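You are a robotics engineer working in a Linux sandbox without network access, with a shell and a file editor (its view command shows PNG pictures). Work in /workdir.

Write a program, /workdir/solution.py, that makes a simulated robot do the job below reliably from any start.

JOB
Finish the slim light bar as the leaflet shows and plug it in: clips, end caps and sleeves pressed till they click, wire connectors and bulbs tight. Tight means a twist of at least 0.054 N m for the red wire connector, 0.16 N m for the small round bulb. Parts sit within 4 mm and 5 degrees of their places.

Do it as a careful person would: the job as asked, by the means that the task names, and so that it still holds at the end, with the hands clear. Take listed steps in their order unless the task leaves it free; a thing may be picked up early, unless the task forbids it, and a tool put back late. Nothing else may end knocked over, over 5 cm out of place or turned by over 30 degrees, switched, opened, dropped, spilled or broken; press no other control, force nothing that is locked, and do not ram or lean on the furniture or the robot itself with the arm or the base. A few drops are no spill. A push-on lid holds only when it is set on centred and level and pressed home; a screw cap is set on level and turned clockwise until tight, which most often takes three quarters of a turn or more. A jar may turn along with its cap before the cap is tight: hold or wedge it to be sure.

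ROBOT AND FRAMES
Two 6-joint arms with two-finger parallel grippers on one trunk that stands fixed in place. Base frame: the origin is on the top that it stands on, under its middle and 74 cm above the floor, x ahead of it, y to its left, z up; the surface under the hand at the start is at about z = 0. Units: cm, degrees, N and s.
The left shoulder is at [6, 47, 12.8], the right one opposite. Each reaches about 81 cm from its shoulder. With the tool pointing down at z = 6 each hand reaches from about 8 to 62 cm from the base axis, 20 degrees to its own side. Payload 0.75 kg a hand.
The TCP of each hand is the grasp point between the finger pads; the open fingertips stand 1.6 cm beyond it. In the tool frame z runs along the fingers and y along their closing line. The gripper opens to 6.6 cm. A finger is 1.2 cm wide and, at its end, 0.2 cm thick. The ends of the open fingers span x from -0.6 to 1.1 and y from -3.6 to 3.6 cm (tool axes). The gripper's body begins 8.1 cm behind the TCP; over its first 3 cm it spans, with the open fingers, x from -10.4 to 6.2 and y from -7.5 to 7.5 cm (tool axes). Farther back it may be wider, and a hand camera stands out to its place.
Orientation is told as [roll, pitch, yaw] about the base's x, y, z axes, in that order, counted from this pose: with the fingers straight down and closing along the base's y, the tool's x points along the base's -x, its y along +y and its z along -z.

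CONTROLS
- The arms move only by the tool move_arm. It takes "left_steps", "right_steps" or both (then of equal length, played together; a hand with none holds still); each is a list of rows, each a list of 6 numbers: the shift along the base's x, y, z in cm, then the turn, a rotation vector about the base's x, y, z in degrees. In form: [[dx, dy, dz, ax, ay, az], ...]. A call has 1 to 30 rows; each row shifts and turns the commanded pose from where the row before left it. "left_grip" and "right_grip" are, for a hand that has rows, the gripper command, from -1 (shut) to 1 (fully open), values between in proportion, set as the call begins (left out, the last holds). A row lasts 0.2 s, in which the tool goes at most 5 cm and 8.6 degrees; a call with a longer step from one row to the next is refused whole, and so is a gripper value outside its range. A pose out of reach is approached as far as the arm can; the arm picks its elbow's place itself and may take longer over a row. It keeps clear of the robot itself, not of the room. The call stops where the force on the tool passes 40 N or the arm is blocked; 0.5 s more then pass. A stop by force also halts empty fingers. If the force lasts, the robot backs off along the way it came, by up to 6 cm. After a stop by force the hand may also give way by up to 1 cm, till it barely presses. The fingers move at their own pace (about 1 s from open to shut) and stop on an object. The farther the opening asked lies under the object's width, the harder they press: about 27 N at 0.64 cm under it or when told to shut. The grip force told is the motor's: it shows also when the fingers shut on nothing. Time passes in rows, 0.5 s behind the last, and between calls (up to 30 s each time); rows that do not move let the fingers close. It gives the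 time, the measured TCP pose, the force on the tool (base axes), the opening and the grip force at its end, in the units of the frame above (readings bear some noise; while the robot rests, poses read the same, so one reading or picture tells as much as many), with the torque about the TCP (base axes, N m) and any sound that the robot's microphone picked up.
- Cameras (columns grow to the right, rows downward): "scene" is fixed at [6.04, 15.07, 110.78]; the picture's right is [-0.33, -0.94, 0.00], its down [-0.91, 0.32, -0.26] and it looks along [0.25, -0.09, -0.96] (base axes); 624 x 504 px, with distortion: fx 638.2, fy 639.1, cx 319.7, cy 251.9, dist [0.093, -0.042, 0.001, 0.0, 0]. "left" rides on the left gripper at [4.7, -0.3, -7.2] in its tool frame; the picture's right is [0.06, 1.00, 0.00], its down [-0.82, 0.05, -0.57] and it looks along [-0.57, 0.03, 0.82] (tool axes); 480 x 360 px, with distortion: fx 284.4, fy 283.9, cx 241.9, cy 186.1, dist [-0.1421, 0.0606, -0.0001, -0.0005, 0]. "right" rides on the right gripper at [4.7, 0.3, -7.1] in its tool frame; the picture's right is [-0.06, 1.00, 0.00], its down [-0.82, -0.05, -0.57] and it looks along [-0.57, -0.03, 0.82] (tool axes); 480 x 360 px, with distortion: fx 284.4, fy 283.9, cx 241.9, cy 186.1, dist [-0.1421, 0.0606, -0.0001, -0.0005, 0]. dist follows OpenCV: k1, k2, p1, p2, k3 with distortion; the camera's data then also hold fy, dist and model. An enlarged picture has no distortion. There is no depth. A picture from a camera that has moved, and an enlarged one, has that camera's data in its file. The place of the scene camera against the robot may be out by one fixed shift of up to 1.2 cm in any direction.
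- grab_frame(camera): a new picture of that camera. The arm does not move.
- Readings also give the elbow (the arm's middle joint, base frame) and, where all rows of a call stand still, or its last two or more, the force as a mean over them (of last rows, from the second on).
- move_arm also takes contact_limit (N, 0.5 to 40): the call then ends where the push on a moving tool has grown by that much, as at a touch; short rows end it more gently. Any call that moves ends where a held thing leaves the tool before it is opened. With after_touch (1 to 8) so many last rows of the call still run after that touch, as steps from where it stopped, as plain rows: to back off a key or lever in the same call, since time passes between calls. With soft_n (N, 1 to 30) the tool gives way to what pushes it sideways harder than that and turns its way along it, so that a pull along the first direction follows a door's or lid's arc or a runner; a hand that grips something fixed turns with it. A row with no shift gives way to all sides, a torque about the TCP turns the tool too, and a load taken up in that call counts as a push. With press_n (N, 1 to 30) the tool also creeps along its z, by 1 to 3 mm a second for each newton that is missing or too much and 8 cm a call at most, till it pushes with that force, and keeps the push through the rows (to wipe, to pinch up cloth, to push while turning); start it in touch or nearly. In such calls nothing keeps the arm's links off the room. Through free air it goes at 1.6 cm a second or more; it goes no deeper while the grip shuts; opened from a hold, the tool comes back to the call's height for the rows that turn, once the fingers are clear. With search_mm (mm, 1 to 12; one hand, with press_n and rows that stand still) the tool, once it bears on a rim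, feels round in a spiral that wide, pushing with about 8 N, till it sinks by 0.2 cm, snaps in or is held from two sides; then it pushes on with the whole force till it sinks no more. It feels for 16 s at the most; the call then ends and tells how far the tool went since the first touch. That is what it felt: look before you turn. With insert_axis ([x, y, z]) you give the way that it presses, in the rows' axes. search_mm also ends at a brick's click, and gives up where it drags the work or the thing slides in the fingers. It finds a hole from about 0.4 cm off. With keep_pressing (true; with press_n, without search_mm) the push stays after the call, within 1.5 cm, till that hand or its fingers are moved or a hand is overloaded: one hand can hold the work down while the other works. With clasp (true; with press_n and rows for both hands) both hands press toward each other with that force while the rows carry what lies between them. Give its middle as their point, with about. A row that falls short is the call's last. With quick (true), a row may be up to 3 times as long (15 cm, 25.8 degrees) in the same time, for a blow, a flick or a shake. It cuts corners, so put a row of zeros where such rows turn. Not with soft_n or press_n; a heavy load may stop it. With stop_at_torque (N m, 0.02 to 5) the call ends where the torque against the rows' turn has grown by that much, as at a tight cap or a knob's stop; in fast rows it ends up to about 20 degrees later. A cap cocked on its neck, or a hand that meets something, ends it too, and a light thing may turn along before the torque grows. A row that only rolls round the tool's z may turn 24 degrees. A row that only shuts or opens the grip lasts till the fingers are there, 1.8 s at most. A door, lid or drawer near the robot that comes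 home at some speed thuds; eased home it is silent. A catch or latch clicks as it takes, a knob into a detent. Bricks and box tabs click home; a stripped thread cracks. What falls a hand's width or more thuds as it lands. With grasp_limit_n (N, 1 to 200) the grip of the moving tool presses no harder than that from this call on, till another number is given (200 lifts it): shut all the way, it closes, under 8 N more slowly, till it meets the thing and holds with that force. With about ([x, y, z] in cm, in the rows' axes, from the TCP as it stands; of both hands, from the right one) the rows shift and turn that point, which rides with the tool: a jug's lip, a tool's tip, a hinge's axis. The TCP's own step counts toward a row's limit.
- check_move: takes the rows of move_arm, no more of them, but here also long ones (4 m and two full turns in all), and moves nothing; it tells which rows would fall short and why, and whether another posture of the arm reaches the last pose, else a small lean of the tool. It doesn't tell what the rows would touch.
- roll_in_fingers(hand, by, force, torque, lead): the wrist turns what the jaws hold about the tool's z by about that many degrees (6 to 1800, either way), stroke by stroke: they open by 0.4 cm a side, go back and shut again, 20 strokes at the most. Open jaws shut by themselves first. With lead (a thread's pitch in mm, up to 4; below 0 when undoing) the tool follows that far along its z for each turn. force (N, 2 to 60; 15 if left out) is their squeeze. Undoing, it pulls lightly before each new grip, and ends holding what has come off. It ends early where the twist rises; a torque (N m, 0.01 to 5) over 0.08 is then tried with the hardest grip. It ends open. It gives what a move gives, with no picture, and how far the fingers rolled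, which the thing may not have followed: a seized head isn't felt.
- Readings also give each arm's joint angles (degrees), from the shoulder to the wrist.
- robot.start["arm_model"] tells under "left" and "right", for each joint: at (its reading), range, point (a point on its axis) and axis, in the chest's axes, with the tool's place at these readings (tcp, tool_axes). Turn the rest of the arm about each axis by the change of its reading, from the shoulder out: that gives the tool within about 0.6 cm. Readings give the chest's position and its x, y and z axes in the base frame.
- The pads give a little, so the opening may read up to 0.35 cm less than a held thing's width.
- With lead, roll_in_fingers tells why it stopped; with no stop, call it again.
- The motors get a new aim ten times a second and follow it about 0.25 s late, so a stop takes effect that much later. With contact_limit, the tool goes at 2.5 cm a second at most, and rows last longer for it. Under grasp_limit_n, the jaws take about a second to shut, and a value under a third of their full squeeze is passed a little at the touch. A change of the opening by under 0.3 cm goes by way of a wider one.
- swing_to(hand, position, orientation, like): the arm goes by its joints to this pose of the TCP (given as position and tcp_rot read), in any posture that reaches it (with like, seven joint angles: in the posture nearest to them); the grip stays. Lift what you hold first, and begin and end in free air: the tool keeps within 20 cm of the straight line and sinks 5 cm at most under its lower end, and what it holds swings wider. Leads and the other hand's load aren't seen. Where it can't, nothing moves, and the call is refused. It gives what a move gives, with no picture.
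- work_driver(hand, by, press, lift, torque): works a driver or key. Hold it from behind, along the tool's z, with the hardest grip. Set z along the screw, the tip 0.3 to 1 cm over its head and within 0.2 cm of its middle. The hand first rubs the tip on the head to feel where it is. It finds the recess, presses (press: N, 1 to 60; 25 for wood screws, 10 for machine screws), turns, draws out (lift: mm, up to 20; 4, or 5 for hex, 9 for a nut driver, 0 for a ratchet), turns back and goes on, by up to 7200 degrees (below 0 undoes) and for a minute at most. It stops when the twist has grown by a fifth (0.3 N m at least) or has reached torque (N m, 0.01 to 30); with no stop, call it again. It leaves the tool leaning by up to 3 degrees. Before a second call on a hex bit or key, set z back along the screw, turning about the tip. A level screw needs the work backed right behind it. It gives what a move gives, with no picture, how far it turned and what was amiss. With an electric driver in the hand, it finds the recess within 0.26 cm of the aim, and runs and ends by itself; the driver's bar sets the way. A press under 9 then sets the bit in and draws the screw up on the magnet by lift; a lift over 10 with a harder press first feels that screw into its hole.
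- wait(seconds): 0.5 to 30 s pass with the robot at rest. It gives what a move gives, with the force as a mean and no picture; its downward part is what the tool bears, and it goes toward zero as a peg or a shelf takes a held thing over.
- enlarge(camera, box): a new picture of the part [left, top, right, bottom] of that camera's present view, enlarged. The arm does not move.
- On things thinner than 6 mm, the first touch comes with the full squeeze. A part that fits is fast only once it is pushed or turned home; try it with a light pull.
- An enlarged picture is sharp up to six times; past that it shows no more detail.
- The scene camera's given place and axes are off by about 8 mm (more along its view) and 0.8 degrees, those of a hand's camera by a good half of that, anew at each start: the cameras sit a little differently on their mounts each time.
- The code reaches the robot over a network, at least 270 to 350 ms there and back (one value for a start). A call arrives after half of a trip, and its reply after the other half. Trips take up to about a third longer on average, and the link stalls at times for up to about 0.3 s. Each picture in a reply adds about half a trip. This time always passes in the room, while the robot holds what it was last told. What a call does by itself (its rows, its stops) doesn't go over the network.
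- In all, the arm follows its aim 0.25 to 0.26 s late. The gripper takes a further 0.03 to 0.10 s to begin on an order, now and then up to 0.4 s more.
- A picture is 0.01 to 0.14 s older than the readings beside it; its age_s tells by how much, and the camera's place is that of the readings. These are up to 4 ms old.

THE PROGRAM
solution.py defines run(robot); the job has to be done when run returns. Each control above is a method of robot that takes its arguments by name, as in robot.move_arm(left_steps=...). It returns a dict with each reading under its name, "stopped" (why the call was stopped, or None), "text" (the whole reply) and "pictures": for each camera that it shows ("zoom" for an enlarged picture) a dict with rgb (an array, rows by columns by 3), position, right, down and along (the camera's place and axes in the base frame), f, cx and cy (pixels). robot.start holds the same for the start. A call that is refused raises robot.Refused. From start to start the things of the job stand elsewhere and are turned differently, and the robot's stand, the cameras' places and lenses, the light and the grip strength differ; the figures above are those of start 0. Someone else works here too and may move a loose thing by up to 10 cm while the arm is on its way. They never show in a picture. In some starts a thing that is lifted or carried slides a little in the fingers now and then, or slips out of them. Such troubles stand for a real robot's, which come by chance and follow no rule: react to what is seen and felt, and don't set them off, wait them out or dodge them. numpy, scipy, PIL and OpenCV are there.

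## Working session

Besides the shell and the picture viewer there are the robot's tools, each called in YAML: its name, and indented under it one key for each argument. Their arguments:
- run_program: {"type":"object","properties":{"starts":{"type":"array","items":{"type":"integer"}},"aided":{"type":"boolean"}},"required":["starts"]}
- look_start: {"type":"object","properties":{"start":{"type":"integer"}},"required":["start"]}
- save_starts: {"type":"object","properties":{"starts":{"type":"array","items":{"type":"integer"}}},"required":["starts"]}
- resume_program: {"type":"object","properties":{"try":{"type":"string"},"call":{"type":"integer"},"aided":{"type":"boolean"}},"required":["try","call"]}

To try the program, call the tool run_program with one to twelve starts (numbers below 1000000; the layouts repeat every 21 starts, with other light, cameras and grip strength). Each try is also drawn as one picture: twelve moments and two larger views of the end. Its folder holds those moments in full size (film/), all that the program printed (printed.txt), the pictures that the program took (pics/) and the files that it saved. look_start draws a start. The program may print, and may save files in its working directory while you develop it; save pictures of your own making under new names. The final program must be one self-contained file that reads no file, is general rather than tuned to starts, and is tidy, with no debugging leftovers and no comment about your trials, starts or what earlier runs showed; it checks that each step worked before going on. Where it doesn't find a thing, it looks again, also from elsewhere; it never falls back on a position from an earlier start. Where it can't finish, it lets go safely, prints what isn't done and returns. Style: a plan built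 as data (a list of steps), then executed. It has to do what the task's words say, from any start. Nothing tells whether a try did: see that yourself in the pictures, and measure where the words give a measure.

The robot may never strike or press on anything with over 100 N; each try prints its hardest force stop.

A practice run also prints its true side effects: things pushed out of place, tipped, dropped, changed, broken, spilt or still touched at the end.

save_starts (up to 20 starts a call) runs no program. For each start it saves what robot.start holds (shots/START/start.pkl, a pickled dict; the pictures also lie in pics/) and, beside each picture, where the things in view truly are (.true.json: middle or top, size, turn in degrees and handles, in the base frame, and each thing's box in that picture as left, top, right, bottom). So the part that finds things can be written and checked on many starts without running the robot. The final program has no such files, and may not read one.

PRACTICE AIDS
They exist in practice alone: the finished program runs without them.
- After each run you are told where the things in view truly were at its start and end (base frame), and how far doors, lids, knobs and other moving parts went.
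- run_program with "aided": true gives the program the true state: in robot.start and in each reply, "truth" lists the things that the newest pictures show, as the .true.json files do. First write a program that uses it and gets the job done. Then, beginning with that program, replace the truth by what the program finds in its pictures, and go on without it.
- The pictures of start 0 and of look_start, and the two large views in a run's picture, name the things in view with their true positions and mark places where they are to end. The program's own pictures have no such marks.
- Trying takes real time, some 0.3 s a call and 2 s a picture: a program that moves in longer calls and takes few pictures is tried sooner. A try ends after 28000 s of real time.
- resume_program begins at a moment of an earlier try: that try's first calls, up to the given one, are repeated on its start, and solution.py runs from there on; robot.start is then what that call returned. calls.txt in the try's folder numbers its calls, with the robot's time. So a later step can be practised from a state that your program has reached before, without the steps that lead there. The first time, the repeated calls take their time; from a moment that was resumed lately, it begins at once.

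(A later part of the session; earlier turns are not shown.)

```bash
cd /workdir/dev; cat 50_arm.py
```

```text
# ---------------------------------------------------------------- an arm: kinematics, calibration, moves

class Trouble(Exception):
    """A step did not go as planned."""


class Linkage:
    """Joints: swivel, shoulder, elbow, forearm roll, wrist pitch, wrist roll."""
    LOWER = np.array([-170, -95, 17, -165, 8, -168])
    UPPER = np.array([170, 67, 170, 165, 123, 168])
    CRANK = 11.31  # the upper arm's line leads the shoulder's angle by this much
    BALLS = np.array([(0.2, 3.45, -1.8, 3.9), (0.2, -3.45, -1.8, 3.9), (0, 3.7, -7.3, 5.9), (0, -3.7, -7.3, 5.9),
                      (-8.4, 0, -11.9, 4.5), (0, 0, -15.3, 6.7)])  # the hand, as the robot keeps it clear of itself

    def __init__(self, model, chest):
        points = np.array(model["point"], float) + chest
        self.shoulder = points[1]
        self.upper, self.fore = length(points[3] - points[1]), length(points[5] - points[3])
        self.hand = length(np.add(model["tcp"], chest) - points[5])
        self.posts = np.array([(*self.shoulder[:2], 2.5, 10), (*self.shoulder[:2], 10.9, 4.2), (0, 0, 4.3, 3.1)])

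    def chain(self, q):
        """Elbow, wrist and the tool's pose."""
        swivel = turn_z(q[0])
        elbow = self.shoulder + swivel @ turn_y(q[1] + self.CRANK)[:, 2] * self.upper
        forearm = swivel @ turn_y(q[1] + q[2])
        wrist = elbow + forearm[:, 2] * self.fore
        axes = forearm @ turn_z(q[3]) @ turn_y(q[4]) @ turn_z(q[5])
        return elbow, wrist, pose(wrist + axes[:, 2] * self.hand, axes)

    def tool(self, q):
        return self.chain(q)[2]

    def joints(self, tool):
        """The elbow-up posture; a pose out of reach gives the straight arm."""
        way = tool[:3, 3] - self.hand * tool[:3, 2] - self.shoulder
        cosine = (way @ way - self.upper ** 2 - self.fore ** 2) / (2 * self.upper * self.fore)
        bend = math.acos(np.clip(cosine, -1, 1))
        lean = math.atan2(length(way[:2]), way[2]) - math.atan2(self.fore * math.sin(bend),
                                                                 self.upper + self.fore * math.cos(bend))
        m = (turn_z(heading(way)) @ turn_y(math.degrees(lean + bend))).T @ tool[:3, :3]
        return np.array([heading(way), math.degrees(lean) - self.CRANK, math.degrees(bend) + self.CRANK,
                         heading(m[:, 2]), angle_between(m[:, 2], Z), heading((-m[2, 0], m[2, 1]))])

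    def slopes(self, q):
        tool = self.tool(q)
        return np.column_stack([step_to(self.tool(q + step), tool) * 1e3 for step in np.eye(6) * 1e-3])

    def allows(self, q, spare=0):
        return bool(np.all(q > self.LOWER + spare) and np.all(q < self.UPPER - spare))

    def clearance(self, q):
        """How much nearer the robot lets the hand come to the arm's foot or to the trunk."""
        ways = carry(self.tool(q), self.BALLS[:, :3])[:, None] - self.posts[:, :3]
        ways[..., 2] = ways[..., 2].clip(0)
        return (np.linalg.norm(ways, axis=2) - self.BALLS[:, 3:] - self.posts[:, 3]).min()


def read_pose(reply, side):
    axes = Rotation.from_euler("xyz", reply[side + "_tcp_rot"], degrees=True).as_matrix() @ DOWN
    return pose(reply[side + "_position"], axes)


class Calibration:
    """Where the hand truly is in the bar's frame, learnt from pictures of the bar and the fingers.

    The unknowns are the joints' offsets, the camera's mount, the base's pose and the sag of two joints.
    """
    SPREAD = np.r_[0.6, 0.6, 0.7, 2, 2, 2, 0.45, 0.45, 0.45, 0.4, 0.4, 0.4, 2, 2, 0.2, 0.25, 0.25, 1, 0.3, 0.3]
    local = np.eye(4)  # what the last picture added to that; it holds near where that was taken

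    def __init__(self, linkage, mount, base):
        self.linkage, self.told_mount, self.rough_base = linkage, mount, base
        self.x = np.zeros(len(self.SPREAD))
        self.covariance = np.diag(self.SPREAD ** 2)
        self.records = []

    def offsets(self, q, x):
        sag = np.sin(np.radians([q[1] + q[2], q[1] + q[2] + q[4]]))
        return x[:6] + (0, 0, x[18] * sag[0], 0, x[19] * sag[1], 0)

    def base(self, x=None):
        return self.local @ self.rough_base @ motion((self.x if x is None else x)[12:18])

    def mount(self, x=None):
        return self.told_mount @ motion((self.x if x is None else x)[6:12])

    def tool(self, q, x=None):
        x = self.x if x is None else x
        return self.base(x) @ self.linkage.tool(q + self.offsets(q, x))

    def camera(self, q, x=None):
        """The camera's pose at these joint readings; with none, its pose in the tool's frame."""
        return self.mount(x) if q is None else self.tool(q, x) @ self.mount(x)

    def joints(self, tool):
        q = self.linkage.joints(inverse(self.base()) @ tool)
        return q - self.offsets(q - self.x[:6], self.x)

    def slopes(self, q):
        back = inverse(self.camera(q))
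        return np.column_stack([six_of(back @ self.camera(q, self.x + step)) * 1e3
                                for step in np.eye(len(self.x)) * 1e-3])

    def doubt(self, q, floor=(0.05, 0.15)):
        """A basis for what the camera's pose may be off by, as a motion of the bar's frame."""
        slopes = self.slopes(q)
        spread = slopes @ self.covariance @ slopes.T + np.diag(np.repeat(floor, 3) ** 2)
        return adjoint(self.camera(q)) @ np.linalg.cholesky(spread)

    def learn(self, q, fit):
        """Takes in a fit that was made from the camera pose which this calibration gave."""
        camera = inverse(fit.frame) @ self.camera(q)
        information = adjoint(camera).T @ fit.information @ adjoint(camera)
        floor = np.diag(np.repeat((0.015, 0.05), 3) ** 2)
        self.local = np.eye(4)
        spread = 2 * np.linalg.inv(information + 1e-4 * np.eye(6)) + floor
        self.records.append([q, camera, np.linalg.inv(np.linalg.cholesky(spread)), None])
        for _ in range(3):
            normal, pull = np.diag(self.SPREAD ** -2.0), -self.x / self.SPREAD ** 2
            for record in self.records:
                q, camera, scale, slopes = record
                if slopes is None or len(self.records) < 8:
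                    slopes = record[3] = scale @ self.slopes(q)
                miss = scale @ six_of(inverse(self.camera(q)) @ camera)
                trust = 1 / (1 + miss @ miss / 20)
                normal, pull = normal + trust * slopes.T @ slopes, pull + trust * slopes.T @ miss
            self.covariance = np.linalg.inv(normal)
            self.x = self.x + self.covariance @ pull

    def anchor(self, q, fit):
        """Learns from a fit of the bar, and goes wholly by it from now on."""
        camera = inverse(fit.frame) @ self.camera(q)
        self.learn(q, fit)
        self.local = camera @ inverse(self.camera(q))


class Arm:
    """Moves one arm by its joints.

    The joints are soft and rub, so each comes to rest short of its command. That is fed forward, and
    what is still missed corrects the estimate of the commanded pose, which the robot does not tell.
    """
    OPEN = 6.6
    STROKE = 150  # the wrist rolls this far to either side
    FRICTION = 0.055  # N m that it takes to roll the empty hand
    GIVE = np.array([0.3, 0.43, 0.21, 2.0, 1.2, 2.0])  # degrees that each joint yields to 1 N m
    LEARNING = np.array([0.6, 0.6, 0.6, 0.4, 0.4, 0.4])

    def __init__(self, robot, side):
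        self.robot, self.side = robot, side
        self.sign = 1 if side == "left" else -1
        self.linkage = Linkage(robot.start["arm_model"][side], np.array(robot.start["chest position"]))
        self.told_mount = inverse(read_pose(robot.start, side)) @ Picture(robot.start["pictures"][side]).told
        self.calibration = None
        self.tints = None
        self.part, self.hold = None, None  # what the fingers hold, and its pose in the tool's frame
        self.clearness = 0  # how well the last picture showed that
        self.taken = None  # the tool's pose when it was gripped
        self.shunned = []  # poses of the tool at which a grasp has failed
        self.sounds = []  # of latches: True where one took, False where one let go
        self.take(robot.start)
        self.find_aim()

    def take(self, reply):
        self.q = self.linkage.joints(read_pose(reply, self.side))
        self.gap = reply[self.side + "_finger_gap"]
        self.force = np.array(reply.get(self.side + "_mean force", reply[self.side + "_force"]))
        self.reply = self.listen(reply)

    def listen(self, reply):
        self.sounds += [sound != "pop" for sound in re.findall("snap|click|pop", str(reply.get("heard")))]
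        return reply

    @property
    def clicked(self):
        return self.sounds[-1:] == [True]

    @property
    def tool(self):
        return self.calibration.tool(self.q)

    @property
    def held(self):
        return self.tool @ self.hold

    def joints(self, tool):
        return self.calibration.joints(tool)

    def sag(self, q):
        """How far the joints' commands lie from their readings to bear the arm's weight."""
        angles = np.radians([q[1] + Linkage.CRANK, q[1] + q[2], q[3], q[4]])
        (upper, fore, roll, pitch), (_, fore_up, roll_up, pitch_up) = np.sin(angles), np.cos(angles)
        return np.array([0, -1.1 * upper - 0.68 * fore, -0.34 * fore, 2 * fore * roll * pitch,
                         -fore_up * pitch - fore * roll_up * pitch_up, 0])

    def play(self, q):
        """How far friction keeps each joint behind its command."""
        return np.array([0.13, 0.76 + 0.63 * math.sin(math.radians(q[1] + Linkage.CRANK)), 0.39, 0.1, 0.17, 0.22])

    def strain(self, q, force, at=0):
        """How far the joints yield when the hand pushes with this force, so far back from the TCP."""
        slopes = self.linkage.slopes(q)
        lever = slopes[:3] + np.cross(np.radians(slopes[3:].T), -at * self.linkage.tool(q)[:3, 2]).T
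        return self.GIVE * np.degrees(force @ lever) / 100

    def find_aim(self):
        """Reckons the commanded pose from the motors' load."""
        self.aim = self.linkage.tool(self.q + self.sag(self.q) + self.strain(self.q, -self.force, self.linkage.hand))

    def send(self, rows, gap=None, **options):
        if gap is not None:
            options[self.side + "_grip"] = float(np.clip(2 * gap / self.OPEN - 1, -1, 1))
        self.take(self.robot.move_arm(**{self.side + "_steps": np.array(rows, float).tolist()}, **options))
        if self.reply["stopped"]:
            self.find_aim()
            raise Trouble("the arm was stopped: " + self.reply["stopped"])

    def command(self, aims, **options):
        """Sends these joint commands, one to a row where they lie near enough."""
        rows, pace = [], 3 if options.get("quick") else 1
        for q in aims:
            aim = self.linkage.tool(q)
            row = step_to(aim, self.aim)
            count = math.ceil(max(length(row[:3]) / 4.9, length(row[3:]) / 8.5 / pace, 1))
            rows += [row / count] * count
            self.aim = aim
        for first in range(0, len(rows), 30):
            self.send(rows[first:first + 30], **options)

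    def leading(self, path, strain=0):
        """The joint commands for a path of joint readings, after one that takes up the play."""
        aims, run = [], np.zeros(6)
        for before, q in zip([self.q, *path], path):
            run = np.where((q - before) * run >= 0, run + q - before, q - before)
            lead = self.sag(q) + np.clip((run + strain) / 0.03, -1, 1) * self.play(q)
            aims += [q + lead] if aims else [before + lead, q + lead]
        return aims

    def follow(self, path, **options):
        """Goes through these joint readings. At the end the joints are unloaded, so that they do not creep on."""
        aims, end = self.leading(path), path[-1]
        self.command(aims + aims[-1:] * 2 + [end + self.sag(end)], **options)
        if np.abs(self.q - end).max() > 4 or length(self.linkage.tool(self.q)[:3, 3] - self.linkage.tool(end)[:3, 3]) > 2.5:
            LOG("   short", self.q - end)
            self.find_aim()
            raise Trouble("the arm did not get where it was sent")
        miss = step_to(self.linkage.tool(end + self.LEARNING * np.clip(self.q - end, -1, 1)), self.linkage.tool(end))
        self.aim = turned(shifted(self.aim, miss[:3]), miss[3:])
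        LOG("   follow", step_to(self.tool, self.calibration.tool(end)) if self.calibration else "", self.force)

    def push(self, tool, force):
        """Sinks toward a pose, pushes down there with a force, and lets up."""
        end = self.joints(tool)
        strain = self.strain(end, -force * Z)
        aims = self.leading(self.line(tool, 0.25), strain)
        pushing = aims[-1] + strain
        aims += list(np.linspace(aims[-1], pushing, 2 + int(force / 4))[1:]) + [pushing] * 2
        with suppress(Trouble):  # friction counts toward the force limit, so a firm push may end in a stop
            self.command(aims + [end + self.sag(end)])

    def roll(self, tool, end, force=0, quick=False):
        """Turns the wrist to this reading with the hand at this pose, pushing down with a force."""
        q = self.joints(tool)
        q = q + self.sag(q) + self.strain(q, -force * Z)
        angles = np.linspace(self.q[5], end, math.ceil(abs(end - self.q[5]) / (24 if quick else 8.4)) + 1)
        self.command([np.r_[q[:5], angle] for angle in angles], quick=quick)

    def twist(self):
        """The torque against a clockwise turn, with the wrist's own friction in it."""
        return -np.array(self.reply[self.side + "_ft_torque"]) @ self.linkage.tool(self.q)[:3, 2]

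    def line(self, tool, step=1.5, start=None):
        """Joint readings along a straight line, from the present pose unless another is given."""
        start = self.tool if start is None else start
        way = step_to(tool, start)
        count = math.ceil(max(length(way[:3]) / step, length(way[3:]) / 8, 1))
        return [self.joints(turned(shifted(start, way[:3] * k / count), way[3:] * k / count))
                for k in range(1, count + 1)]

    def grip(self, gap, **options):
        self.send([np.zeros(6)], gap, **options)

    def look(self):
        """A picture from the hand's camera."""
        picture = Picture(self.listen(self.robot.grab_frame(camera=self.side))["pictures"][self.side])
        picture.q, picture.tints = self.q, self.tints
        if self.calibration:
            picture.camera = self.calibration.camera(self.q)
            picture.screens = moved(fingers(self.gap) + self.load(), inverse(self.calibration.mount()))
        return picture

    def load(self):
        """A model of what the fingers hold, in the tool's frame."""
        return moved(self.part.kind.model, self.hold) if self.part else []

    def points(self):
        points = hand_points(round(self.gap, 1))
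        return np.vstack([points, carry(self.hold, self.part.kind.points)]) if self.part else points
```

```bash
cd /workdir/dev; cat 55_bar.py 60_table.py 65_grasp.py
```

```text
# ---------------------------------------------------------------- finding the bar

def from_above(picture, image, grid, height):
    """The image as it lies on a surface over this grid of (x, y), and where the picture shows that surface."""
    points = carry(inverse(picture.camera), np.dstack([grid, np.broadcast_to(height, grid.shape[:2])]))
    pixels = picture.project(points)
    return sampled(image, pixels), picture.shows(points) & (sampled(picture.clear(), pixels) > 0.5)


def surface_tints(pictures):
    """The chroma of the wood and of the board in the pictures of one camera."""
    grid = np.dstack(np.meshgrid(np.arange(-28.0, 17), np.arange(-44.0, 45), indexing="ij"))
    on_board = np.all((grid > BOARD[0].corners.min(0)[:2]) & (grid < BOARD[0].corners.max(0)[:2]), -1)
    views = [from_above(picture, picture.chroma(), grid, BOARD_TOP * on_board) for picture in pictures]
    return [np.median(np.vstack([chroma[seen & where] for chroma, seen in views]), 0)
            for where in (~on_board, on_board & (grid[..., 0] > 4))]


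def rough_bar(pictures):
    """The bar's frame in the robot's base: where its board covers the most blue."""
    xs, ys = np.arange(0.0, 75), np.arange(-65.0, 65)
    total, count = 0, 0
    for picture in pictures:
        blue = (picture.smooth[..., 2] - picture.smooth[..., 0]) / (picture.smooth.sum(2) + 30)
        blue, seen = from_above(picture, blue, np.dstack(np.meshgrid(xs, ys, indexing="ij")), BOARD_TOP)
        total, count = total + blue * seen, count + seen
    blue = total / np.maximum(count, 1)
    low, high = np.percentile(blue[count > 0], (25, 92))
    blue = np.clip((blue - low) / (high - low) - 0.4, -0.4, 0.6) * (count > 0)
    grid = np.dstack(np.meshgrid(np.arange(-30.0, 31), np.arange(-50.0, 51), indexing="ij"))
    best = []
    for yaw in range(-10, 11):
        own = grid @ turn_z(yaw)[:2, :2]
        inside = np.all((own > BOARD[0].corners.min(0)[:2]) & (own < BOARD[0].corners.max(0)[:2]), -1)
        score = cv2.filter2D(blue, -1, inside / inside.sum(), borderType=cv2.BORDER_CONSTANT)
        i, j = np.unravel_index(score.argmax(), score.shape)
        best.append((score[i, j] - 0.0005 * yaw ** 2, xs[i], ys[j], yaw))
    _, x, y, yaw = max(best)
    return pose((x, y, 0), turn_z(yaw))


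# ---------------------------------------------------------------- what stands on the table

@dataclass(eq=False)
class Part:
    kind: Kind
    frame: np.ndarray
    trust: float  # how well its last picture bore it out, from 0 to 1
    state: str = "loose"  # or "held", "fitted", "lost"

    @property
    def middle(self):
        return carry(self.frame, self.kind.middle)

    @property
    def model(self):
        return moved(self.kind.model, self.frame)


def disc(radius):
    return cv2.getStructuringElement(cv2.MORPH_ELLIPSE, (2 * round(radius) + 1,) * 2)


class Relief:
    """The height of things on the table, and the same widened by some margins."""
    CELL, CORNER, SHAPE = 0.2, np.array([-60, -80]), (600, 800)

    def __init__(self, model):
        self.maps = {0: np.zeros(self.SHAPE, np.float32)}
        bodies = [carry(frame, solid.corners) for solid, frame in model if isinstance(solid, Solid)]
        for corners in sorted(bodies, key=lambda corners: corners[:, 2].max()):
            cells = ((corners[:, 1::-1] - self.CORNER[::-1]) / self.CELL).round().astype(np.int32)
            cv2.fillConvexPoly(self.maps[0], cv2.convexHull(cells), float(corners[:, 2].max()))

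    def height(self, points, margin=0):
        if margin not in self.maps:
            self.maps[margin] = cv2.dilate(self.maps[0], disc(margin / self.CELL))
        cells = np.clip(((points[..., :2] - self.CORNER) / self.CELL).round().astype(int), 0, np.subtract(self.SHAPE, 1))
        return self.maps[margin][cells[..., 0], cells[..., 1]]

    def headroom(self, points, margin=0):
        return float((points[..., 2] - self.height(points, margin)).min())


class Table:
    """All that is known to stand on the table, in the bar's frame."""
    CELL = 0.4

    def __init__(self, base, shoulders):
        self.base = base  # the robot's base
        feet = [Round(x, y, z, radius, weight=0) for x, y, _ in shoulders for z, radius in (((0, 2.5), 11.5), ((0, 16), 8.5))]
        self.robot = placed(feet + [Round(0, 0, (0, 8), 6, weight=0), Round(0, 0, (0, 90), 3, weight=0)], base)
        self.fixtures = []  # a model of the leaflet and of heaps
        self.parts = []
        self.floors = Relief(placed([BOARD[0], FRAME[0]]))
        xs, ys = np.arange(-4, 76, self.CELL), np.arange(-62, 62, self.CELL)
        self.grid = np.dstack(np.meshgrid(xs, ys, indexing="ij")) + base[:2, 3]
        self.ground = self.floors.height(self.grid)
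        self.clutter = np.zeros(self.ground.shape, bool)

    def of(self, kind, state):
        return [part for part in self.parts if part.kind is kind and part.state == state]

    def missing(self, kind):
        return kind.count - sum(part.kind is kind for part in self.parts)

    def things(self, without=()):
        """A model of everything but the bar and its board."""
        parts = [part for part in self.parts if part.state != "held" and part not in without]
        return self.robot + self.fixtures + [item for part in parts for item in part.model]

    def model(self, without=()):
        return placed(BOARD + FRAME + CHANNEL) + self.things(without)

    def find_leaflet(self, pictures):
        sights = [(picture, picture.camera) for picture in pictures]
        fits = [fit_model(sights, LEAFLET, pose((19, y, 0)), np.diag([1.2, 2.5, 0.01, 0.01, 0.3, 2]), count=1)
                for y in range(-16, 17, 8)]
        self.fixtures += placed(LEAFLET_ROOM, max(fits, key=lambda fit: fit.quality).frame)

    def vote(self, pictures, colour, level, others=()):
        """For each cell of the table, how far the pictures agree on this colour at this height over it."""
        total, weight = 0, 0.25
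        for picture in pictures:
            free = ~picture.covered(others, inverse(picture.camera), 1)
            found, seen = from_above(picture, np.dstack([picture.colour(colour), free]), self.grid, self.ground + level)
            near = seen * found[..., 1] * 15 / np.linalg.norm(self.grid - picture.camera[:2, 3], axis=2).clip(15)
            total, weight = total + near * found[..., 0], weight + near
        return np.float32(total / weight)

    def find_clutter(self, pictures):
        """Big patches that are not bare table: a cloth, the floor beyond the edge."""
        covered = np.uint8((self.vote(pictures, "bare", 0) < 0.2) & (self.ground == 0))
        self.clutter = cv2.dilate(cv2.erode(covered, disc(4.5 / self.CELL)), disc(5.5 / self.CELL)) > 0
        cloth = np.uint8(self.clutter & (self.vote(pictures, "yellow", 4) > 0.4))
        count, patches = cv2.connectedComponents(cv2.morphologyEx(cloth, cv2.MORPH_CLOSE, disc(1 / self.CELL)))
        for cells in (self.grid[patches == patch] for patch in range(1, count)):
            if len(cells) * self.CELL ** 2 > 50:
                rim = cells[ConvexHull(cells).vertices]
                self.fixtures += placed([Solid([(x, y, z) for x, y in rim for z in (0, 7)], 0)])

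    def likely_spots(self, kind, pictures, others, count):
        """Where the pictures agree on a patch of the part's colour and size, as (x, y, yaw)."""
        share = self.vote(pictures, kind.colour, carry(kind.resting(0, 0, 0), kind.middle)[2], others) * ~self.clutter
        half = np.array({COVER: (2.9, 23.2), BULB: (2.3, 2.3), SLEEVE: (2.9, 2.9), CAP: (1.6, 1.6)}.get(kind, (0.8, 0.8)))
        reach = np.arange(-round((half.max() + 3) / self.CELL), round((half.max() + 3) / self.CELL) + 1) * self.CELL
        around = np.dstack(np.meshgrid(reach, reach, indexing="ij"))
        yaws = np.arange(-90, 90, 3) if kind is COVER else [0]
        scores = []
        for yaw in yaws:
            outside = ((np.abs(around @ turn_z(yaw)[:2, :2]) - half).max(2) if kind is COVER
                       else np.linalg.norm(around, axis=2) - half[0])
            inner = (outside <= 0) & (outside > (-1.1 if kind is SLEEVE else -9))
            rim = (outside > 1) & (outside < 2.5) | (outside < -1.7) & (kind is SLEEVE)
            scores.append(cv2.filter2D(share, -1, inner / inner.sum() - rim / rim.sum(), borderType=cv2.BORDER_CONSTANT))
        score, yaw = np.max(scores, 0), np.take(yaws, np.argmax(scores, 0))
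        spots = []
        while len(spots) < count and score.max() > 0.05:
            best = np.unravel_index(score.argmax(), score.shape)
            spots.append((*self.grid[best], yaw[best]))
            score[np.linalg.norm(self.grid - self.grid[best], axis=2) < half[0] + 1.6] = 0
        return spots

    def leeway(self, kind, frame, shift, spin):
        """A basis for how a part may lie off this resting pose: more if it lies across an edge."""
        points = carry(frame, kind.points)
        foot = points[points[:, 2] < points[:, 2].min() + 1]
        step = self.floors.height(foot, 0.4).max() > self.floors.height(foot).min()
        lying = kind.turns == 0 and frame[2, 2] < 0.7
        tilt = 9 if step else 5 if lying else 0.6
        tilts = (min(tilt, 1.5), tilt) if kind is COVER else (tilt, tilt)
        spread = np.diag([shift, shift, 0.3 if step else 0.07, *tilts, spin if kind.turns or lying else 0.01])
        return adjoint(inverse(frame) @ pose(carry(frame, kind.middle))) @ spread

    def judge(self, kind, pictures, others, guess, shift=0.4, spin=8):
        """Fits a part near the guess. Gives it with how far it is to be believed."""
        place = carry(guess, kind.middle)
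        others = [(solid, frame) for solid, frame in others
                  if length(carry(frame, solid.centre) - place) < (solid.radius or 0) + kind.radius + 12]
        fit = fit_model([(picture, picture.camera) for picture in pictures], kind.model, guess,
                        self.leeway(kind, guess, shift, spin), others, count=1)
        inside, spill, area = 0, 0, 5
        for picture in pictures:
            in_camera, eye = inverse(picture.camera), picture.camera[:3, 3]
            around = round(1.5 * picture.focus[0] / length(eye - place))
            own, near, far = (picture.covered(kind.model, in_camera @ fit.frame, margin) & (picture.clear() > 0)
                              for margin in (0, 2, around))
            nearer = [item for item in others if hidden([item], carry(fit.frame, kind.points), eye, -0.1).any()]
            own, far = own & ~picture.covered(nearer, in_camera, 1), far & ~picture.covered(others, in_camera, 1)
            colour = picture.colour(kind.colour)
            inside, spill, area = inside + colour[own].sum(), spill + colour[far & ~near].sum(), area + own.sum()
        match = min(inside / area / (0.3 if kind is SLEEVE else 0.6), 1) ** 0.5 * (1 - min(0.7 * spill / area, 0.5))
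        within_cover = sum(solid.holds(carry(inverse(frame) @ fit.frame, kind.points), 0.1).mean()
                           for solid, frame in others if solid is COVER.solids[0])
        trust = fit.quality * match * fit.support / (fit.support + 3) - 0.003 * fit.strain ** 2 - 3 * within_cover
        return Part(kind, fit.frame, trust)

    def identify(self, kind, pictures, others, spot):
        """The best fit of a part near this spot, over all its ways to lie."""
        place = np.array([*spot[:2], float(self.floors.height(np.array(spot[:2])))])
        pictures = sorted((p for p in pictures if p.sees(place + kind.middle, others) or kind is COVER),
                          key=lambda p: length(p.camera[:3, 3] - place))[:6 if kind is COVER else 3]
        parts = []
        for rest, rotation in enumerate(kind.rests):
            upright = turn(rotation)[2, 2] ** 2 > 0.9
            yaws = [spot[2]] if kind is COVER else [0] if upright and not kind.turns else range(0, 180 if upright else 360, 20)
            guesses = [slide(pictures, kind, kind.resting(*place, yaw, rest)) for yaw in yaws]
            for rank, (_, guess) in enumerate(sorted(guesses, key=lambda item: -item[0])):
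                if rank < (2 if upright else 3) or 0.3 < max(part.trust for part in parts) < 0.55:
                    parts.append(self.judge(kind, pictures, others, guess, spin=2 if kind is COVER else 8))
                    parts[-1].trust -= 0.02 if rest else 0
        self.last_all = parts
        best = max(parts, key=lambda part: part.trust)
        best.trust = best.trust if len(pictures) > 1 else min(best.trust, 0.45)  # one picture may mislead
        return best

    def find(self, kind, pictures):
        """Adds the parts of this kind that are not known yet, as far as the pictures show them."""
        wanted = self.missing(kind)
        others, found = self.model()[1:], []
        for spot in self.likely_spots(kind, pictures, others, wanted + 4):
            if sum(part.trust > 0.55 for part in found) < wanted:
                part = self.identify(kind, pictures, others, spot)
                if all(length(part.middle - other.middle) > min(kind.radius, 3) for other in found):
                    found.append(part)
        found.sort(key=lambda part: -part.trust)
        self.last = found
        self.parts += [part for part in found[:wanted] if part.trust > 0.4]


def slide(pictures, kind, guess):
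    """Slides a part over the table to where its outline best meets the edges: the score and that pose."""
    steps = np.linspace(-1, 1, 11) * np.clip(0.6 * kind.radius, 0.8, 2.5)
    shifts = np.array(list(product(steps, steps)))
    score = np.zeros(len(shifts))
    for picture in pictures:
        in_camera = inverse(picture.camera) @ guess
        outline = Outline(picture, kind.model, in_camera, spacing=3)
        if len(outline.points):
            pixels, normals, rates = outline.linearised(in_camera, np.r_[guess[:2, :3].T, np.zeros((3, 2))])
            blur = int(np.clip(0.7 * np.abs(rates).max() * (steps[1] - steps[0]), 1, 5))
            found = sampled(picture.directions(blur), pixels + np.einsum("nik,hk->hni", rates, shifts))
            doubled = np.c_[normals[:, 0] ** 2 - normals[:, 1] ** 2, 2 * normals.prod(1)]
            score += np.einsum("hnk,nk,n->h", found, doubled, outline.weights) / (outline.weights.sum() + 10)
    return score.max(), shifted(guess, (*shifts[score.argmax()], 0))


# ---------------------------------------------------------------- choosing grasps and ways

def backed(tool, distance):
    return tool @ pose((0, 0, -distance))


def within_reach(arm, tool, bend=30):
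    """The pose, drawn toward the shoulder as far as the arm needs to reach it with its elbow bent."""
    inward = unit((carry(arm.calibration.base(), arm.linkage.shoulder) - tool[:3, 3]) * (1, 1, 0))
    for _ in range(60):
        if arm.joints(tool)[2] > bend:
            break
        tool = shifted(tool, 0.5 * inward)
    return tool


@dataclass(eq=False)
class Grasp:
    frame: np.ndarray  # the tool's pose in the part's frame
    width: float
    cost: float = 0

    @property
    def opening(self):
        return round(min(self.width + 1.2, Arm.OPEN), 1)


@lru_cache
def grasps(kind):
    """All ways to hold a part, the best first: leaning about the closing line, and less deep near the table."""
    found = []
    for rank, (way, touch, width, depth) in enumerate(kind.grips):
        for lean, back in product(range(-150, 151, 5), np.linspace(0, 1.35 - depth, 4)):
            frame = pose(touch, turn(way) @ turn_y(lean) @ DOWN) @ pose((-PAD_X, 0, -depth - back))
            found.append(Grasp(frame, width, 0.5 * rank + abs(lean) / 8 + 3 * back))
    return sorted(found, key=lambda grasp: grasp.cost)


def spins(kind, frame):
    """The poses of a part that look like this one."""
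    return [frame @ pose(rotation=turn_z(yaw)) for yaw in range(0, 360, 360 // (kind.turns or 24))]


def effort(arm, relief, tool, gap, rise):
    """How awkward a pose is for the hand, which must also be able to rise from it; inf if it won't do."""
    tilt, roll = angle_between(tool[:3, 2], -Z), abs(math.degrees(math.asin(tool[2, 1])))
    if tilt > 65 or roll > 30:
        return math.inf
    cost = (tilt / 40) ** 2 + (roll / 10) ** 2
    for weight, height in ((0.3, rise), (1, 0)):
        q = arm.joints(shifted(tool, height * Z))
        if not arm.linkage.allows(q, 3):
            return math.inf
        cost += weight * ((max(55 - q[2], 0) / 12) ** 2 + abs(q[5]) / 300 + max(q[2] - 150, 0) / 10)
    room = arm.linkage.clearance(q)
    if room < 0.3:
        return math.inf
    cost += 4 * max(2 - room, 0) + 8 * sum(length(step_to(tool, bad) / (3, 3, 3, 25, 25, 25)) < 1 for bad in arm.shunned)
    points = carry(tool, hand_points(gap))
    cost += 6 * (relief.headroom(carry(tool, SIGHT), 0.3) < 0)
    for margin, penalty in ((1.2, 0), (0.6, 0.5), (0.3, 2), (0, 8)):
        if relief.headroom(points, margin) > 0.1:
            return cost + penalty
    return math.inf


class Stop:
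    """Poses that will all do for a part, with room for the hand to rise from them."""

    def __init__(self, relief, frames, rise=3):
        self.relief, self.frames, self.rise = relief, frames, rise
        self.known = {}

    def easiest(self, arm, grasp):
        """The pose that the hand holds most easily: (effort, pose)."""
        if (arm, grasp) not in self.known:
            efforts = [effort(arm, self.relief, frame @ grasp.frame, grasp.opening, self.rise) for frame in self.frames]
            self.known[arm, grasp] = min(efforts), self.frames[np.argmin(efforts)]
        return self.known[arm, grasp]


@dataclass
class Carry:
    """One arm takes a part from one pose to another, and the carry after it takes it on from there."""
    cost: float  # of the whole way on
    arm: Arm = None
    grasp: Grasp = None
    start: np.ndarray = None
    end: np.ndarray = None
    after: "Carry" = None


def best_carry(arms, kind, start, onward, limit=60):
    """The cheapest way from a stop by one of the others, each given with the carry that leads on from it."""
    best = Carry(limit)
    for grasp, arm, (stop, after) in product(grasps(kind), arms, onward):
        cost = grasp.cost + (after.cost + 4 if after else 0)
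        if cost < best.cost:
            taking, first = start.easiest(arm, grasp)
            if cost + taking < best.cost:
                giving, last = stop.easiest(arm, grasp)
                if cost + taking + giving < best.cost:
                    best = Carry(cost + taking + giving, arm, grasp, first, last, after)
    return best


def eased(start, end, linkage):
    """Joint readings from one posture to another, gathering and losing speed gently."""
    distance = length(linkage.tool(end)[:3, 3] - linkage.tool(start)[:3, 3])
    count = int(max(np.abs(end - start).max() / 5.2, distance / 3)) + 2
    return [start + (end - start) * (0.5 - 0.5 * math.cos(math.pi * k / count)) for k in range(1, count + 1)]


def way_to(arm, relief, goal):
    """Joint readings that take the hand to the goal, rising as far as the things between need."""
    start, points, best = arm.tool, arm.points(), (-math.inf, None)
    low = min(start[2, 3], goal[2, 3])
    for height in [-math.inf, *np.arange(low + 2, low + 24, 2)]:
        a, b = (end if height <= end[2, 3] else within_reach(arm, shifted(end, (height - end[2, 3]) * Z))
                for end in (start, goal))
        middle = eased(arm.joints(a), arm.joints(b), arm.linkage)
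        ends = [arm.line(a, 2.5) if a is not start else [], arm.line(goal, 2.5, b) if b is not goal else []]
        room = min([relief.headroom(carry(arm.calibration.tool(q), points), 2) - 1.5 for q in middle]
                   + [arm.linkage.clearance(q) - 0.2 for q in middle]
                   + [relief.headroom(carry(arm.calibration.tool(q), points), 0.3) + 0.5 for q in ends[0][1:] + ends[1]])
        best = max(best, (room, ends[0] + middle + ends[1]), key=lambda item: item[0])
        if room > 0:
            break
    return best[1]
```

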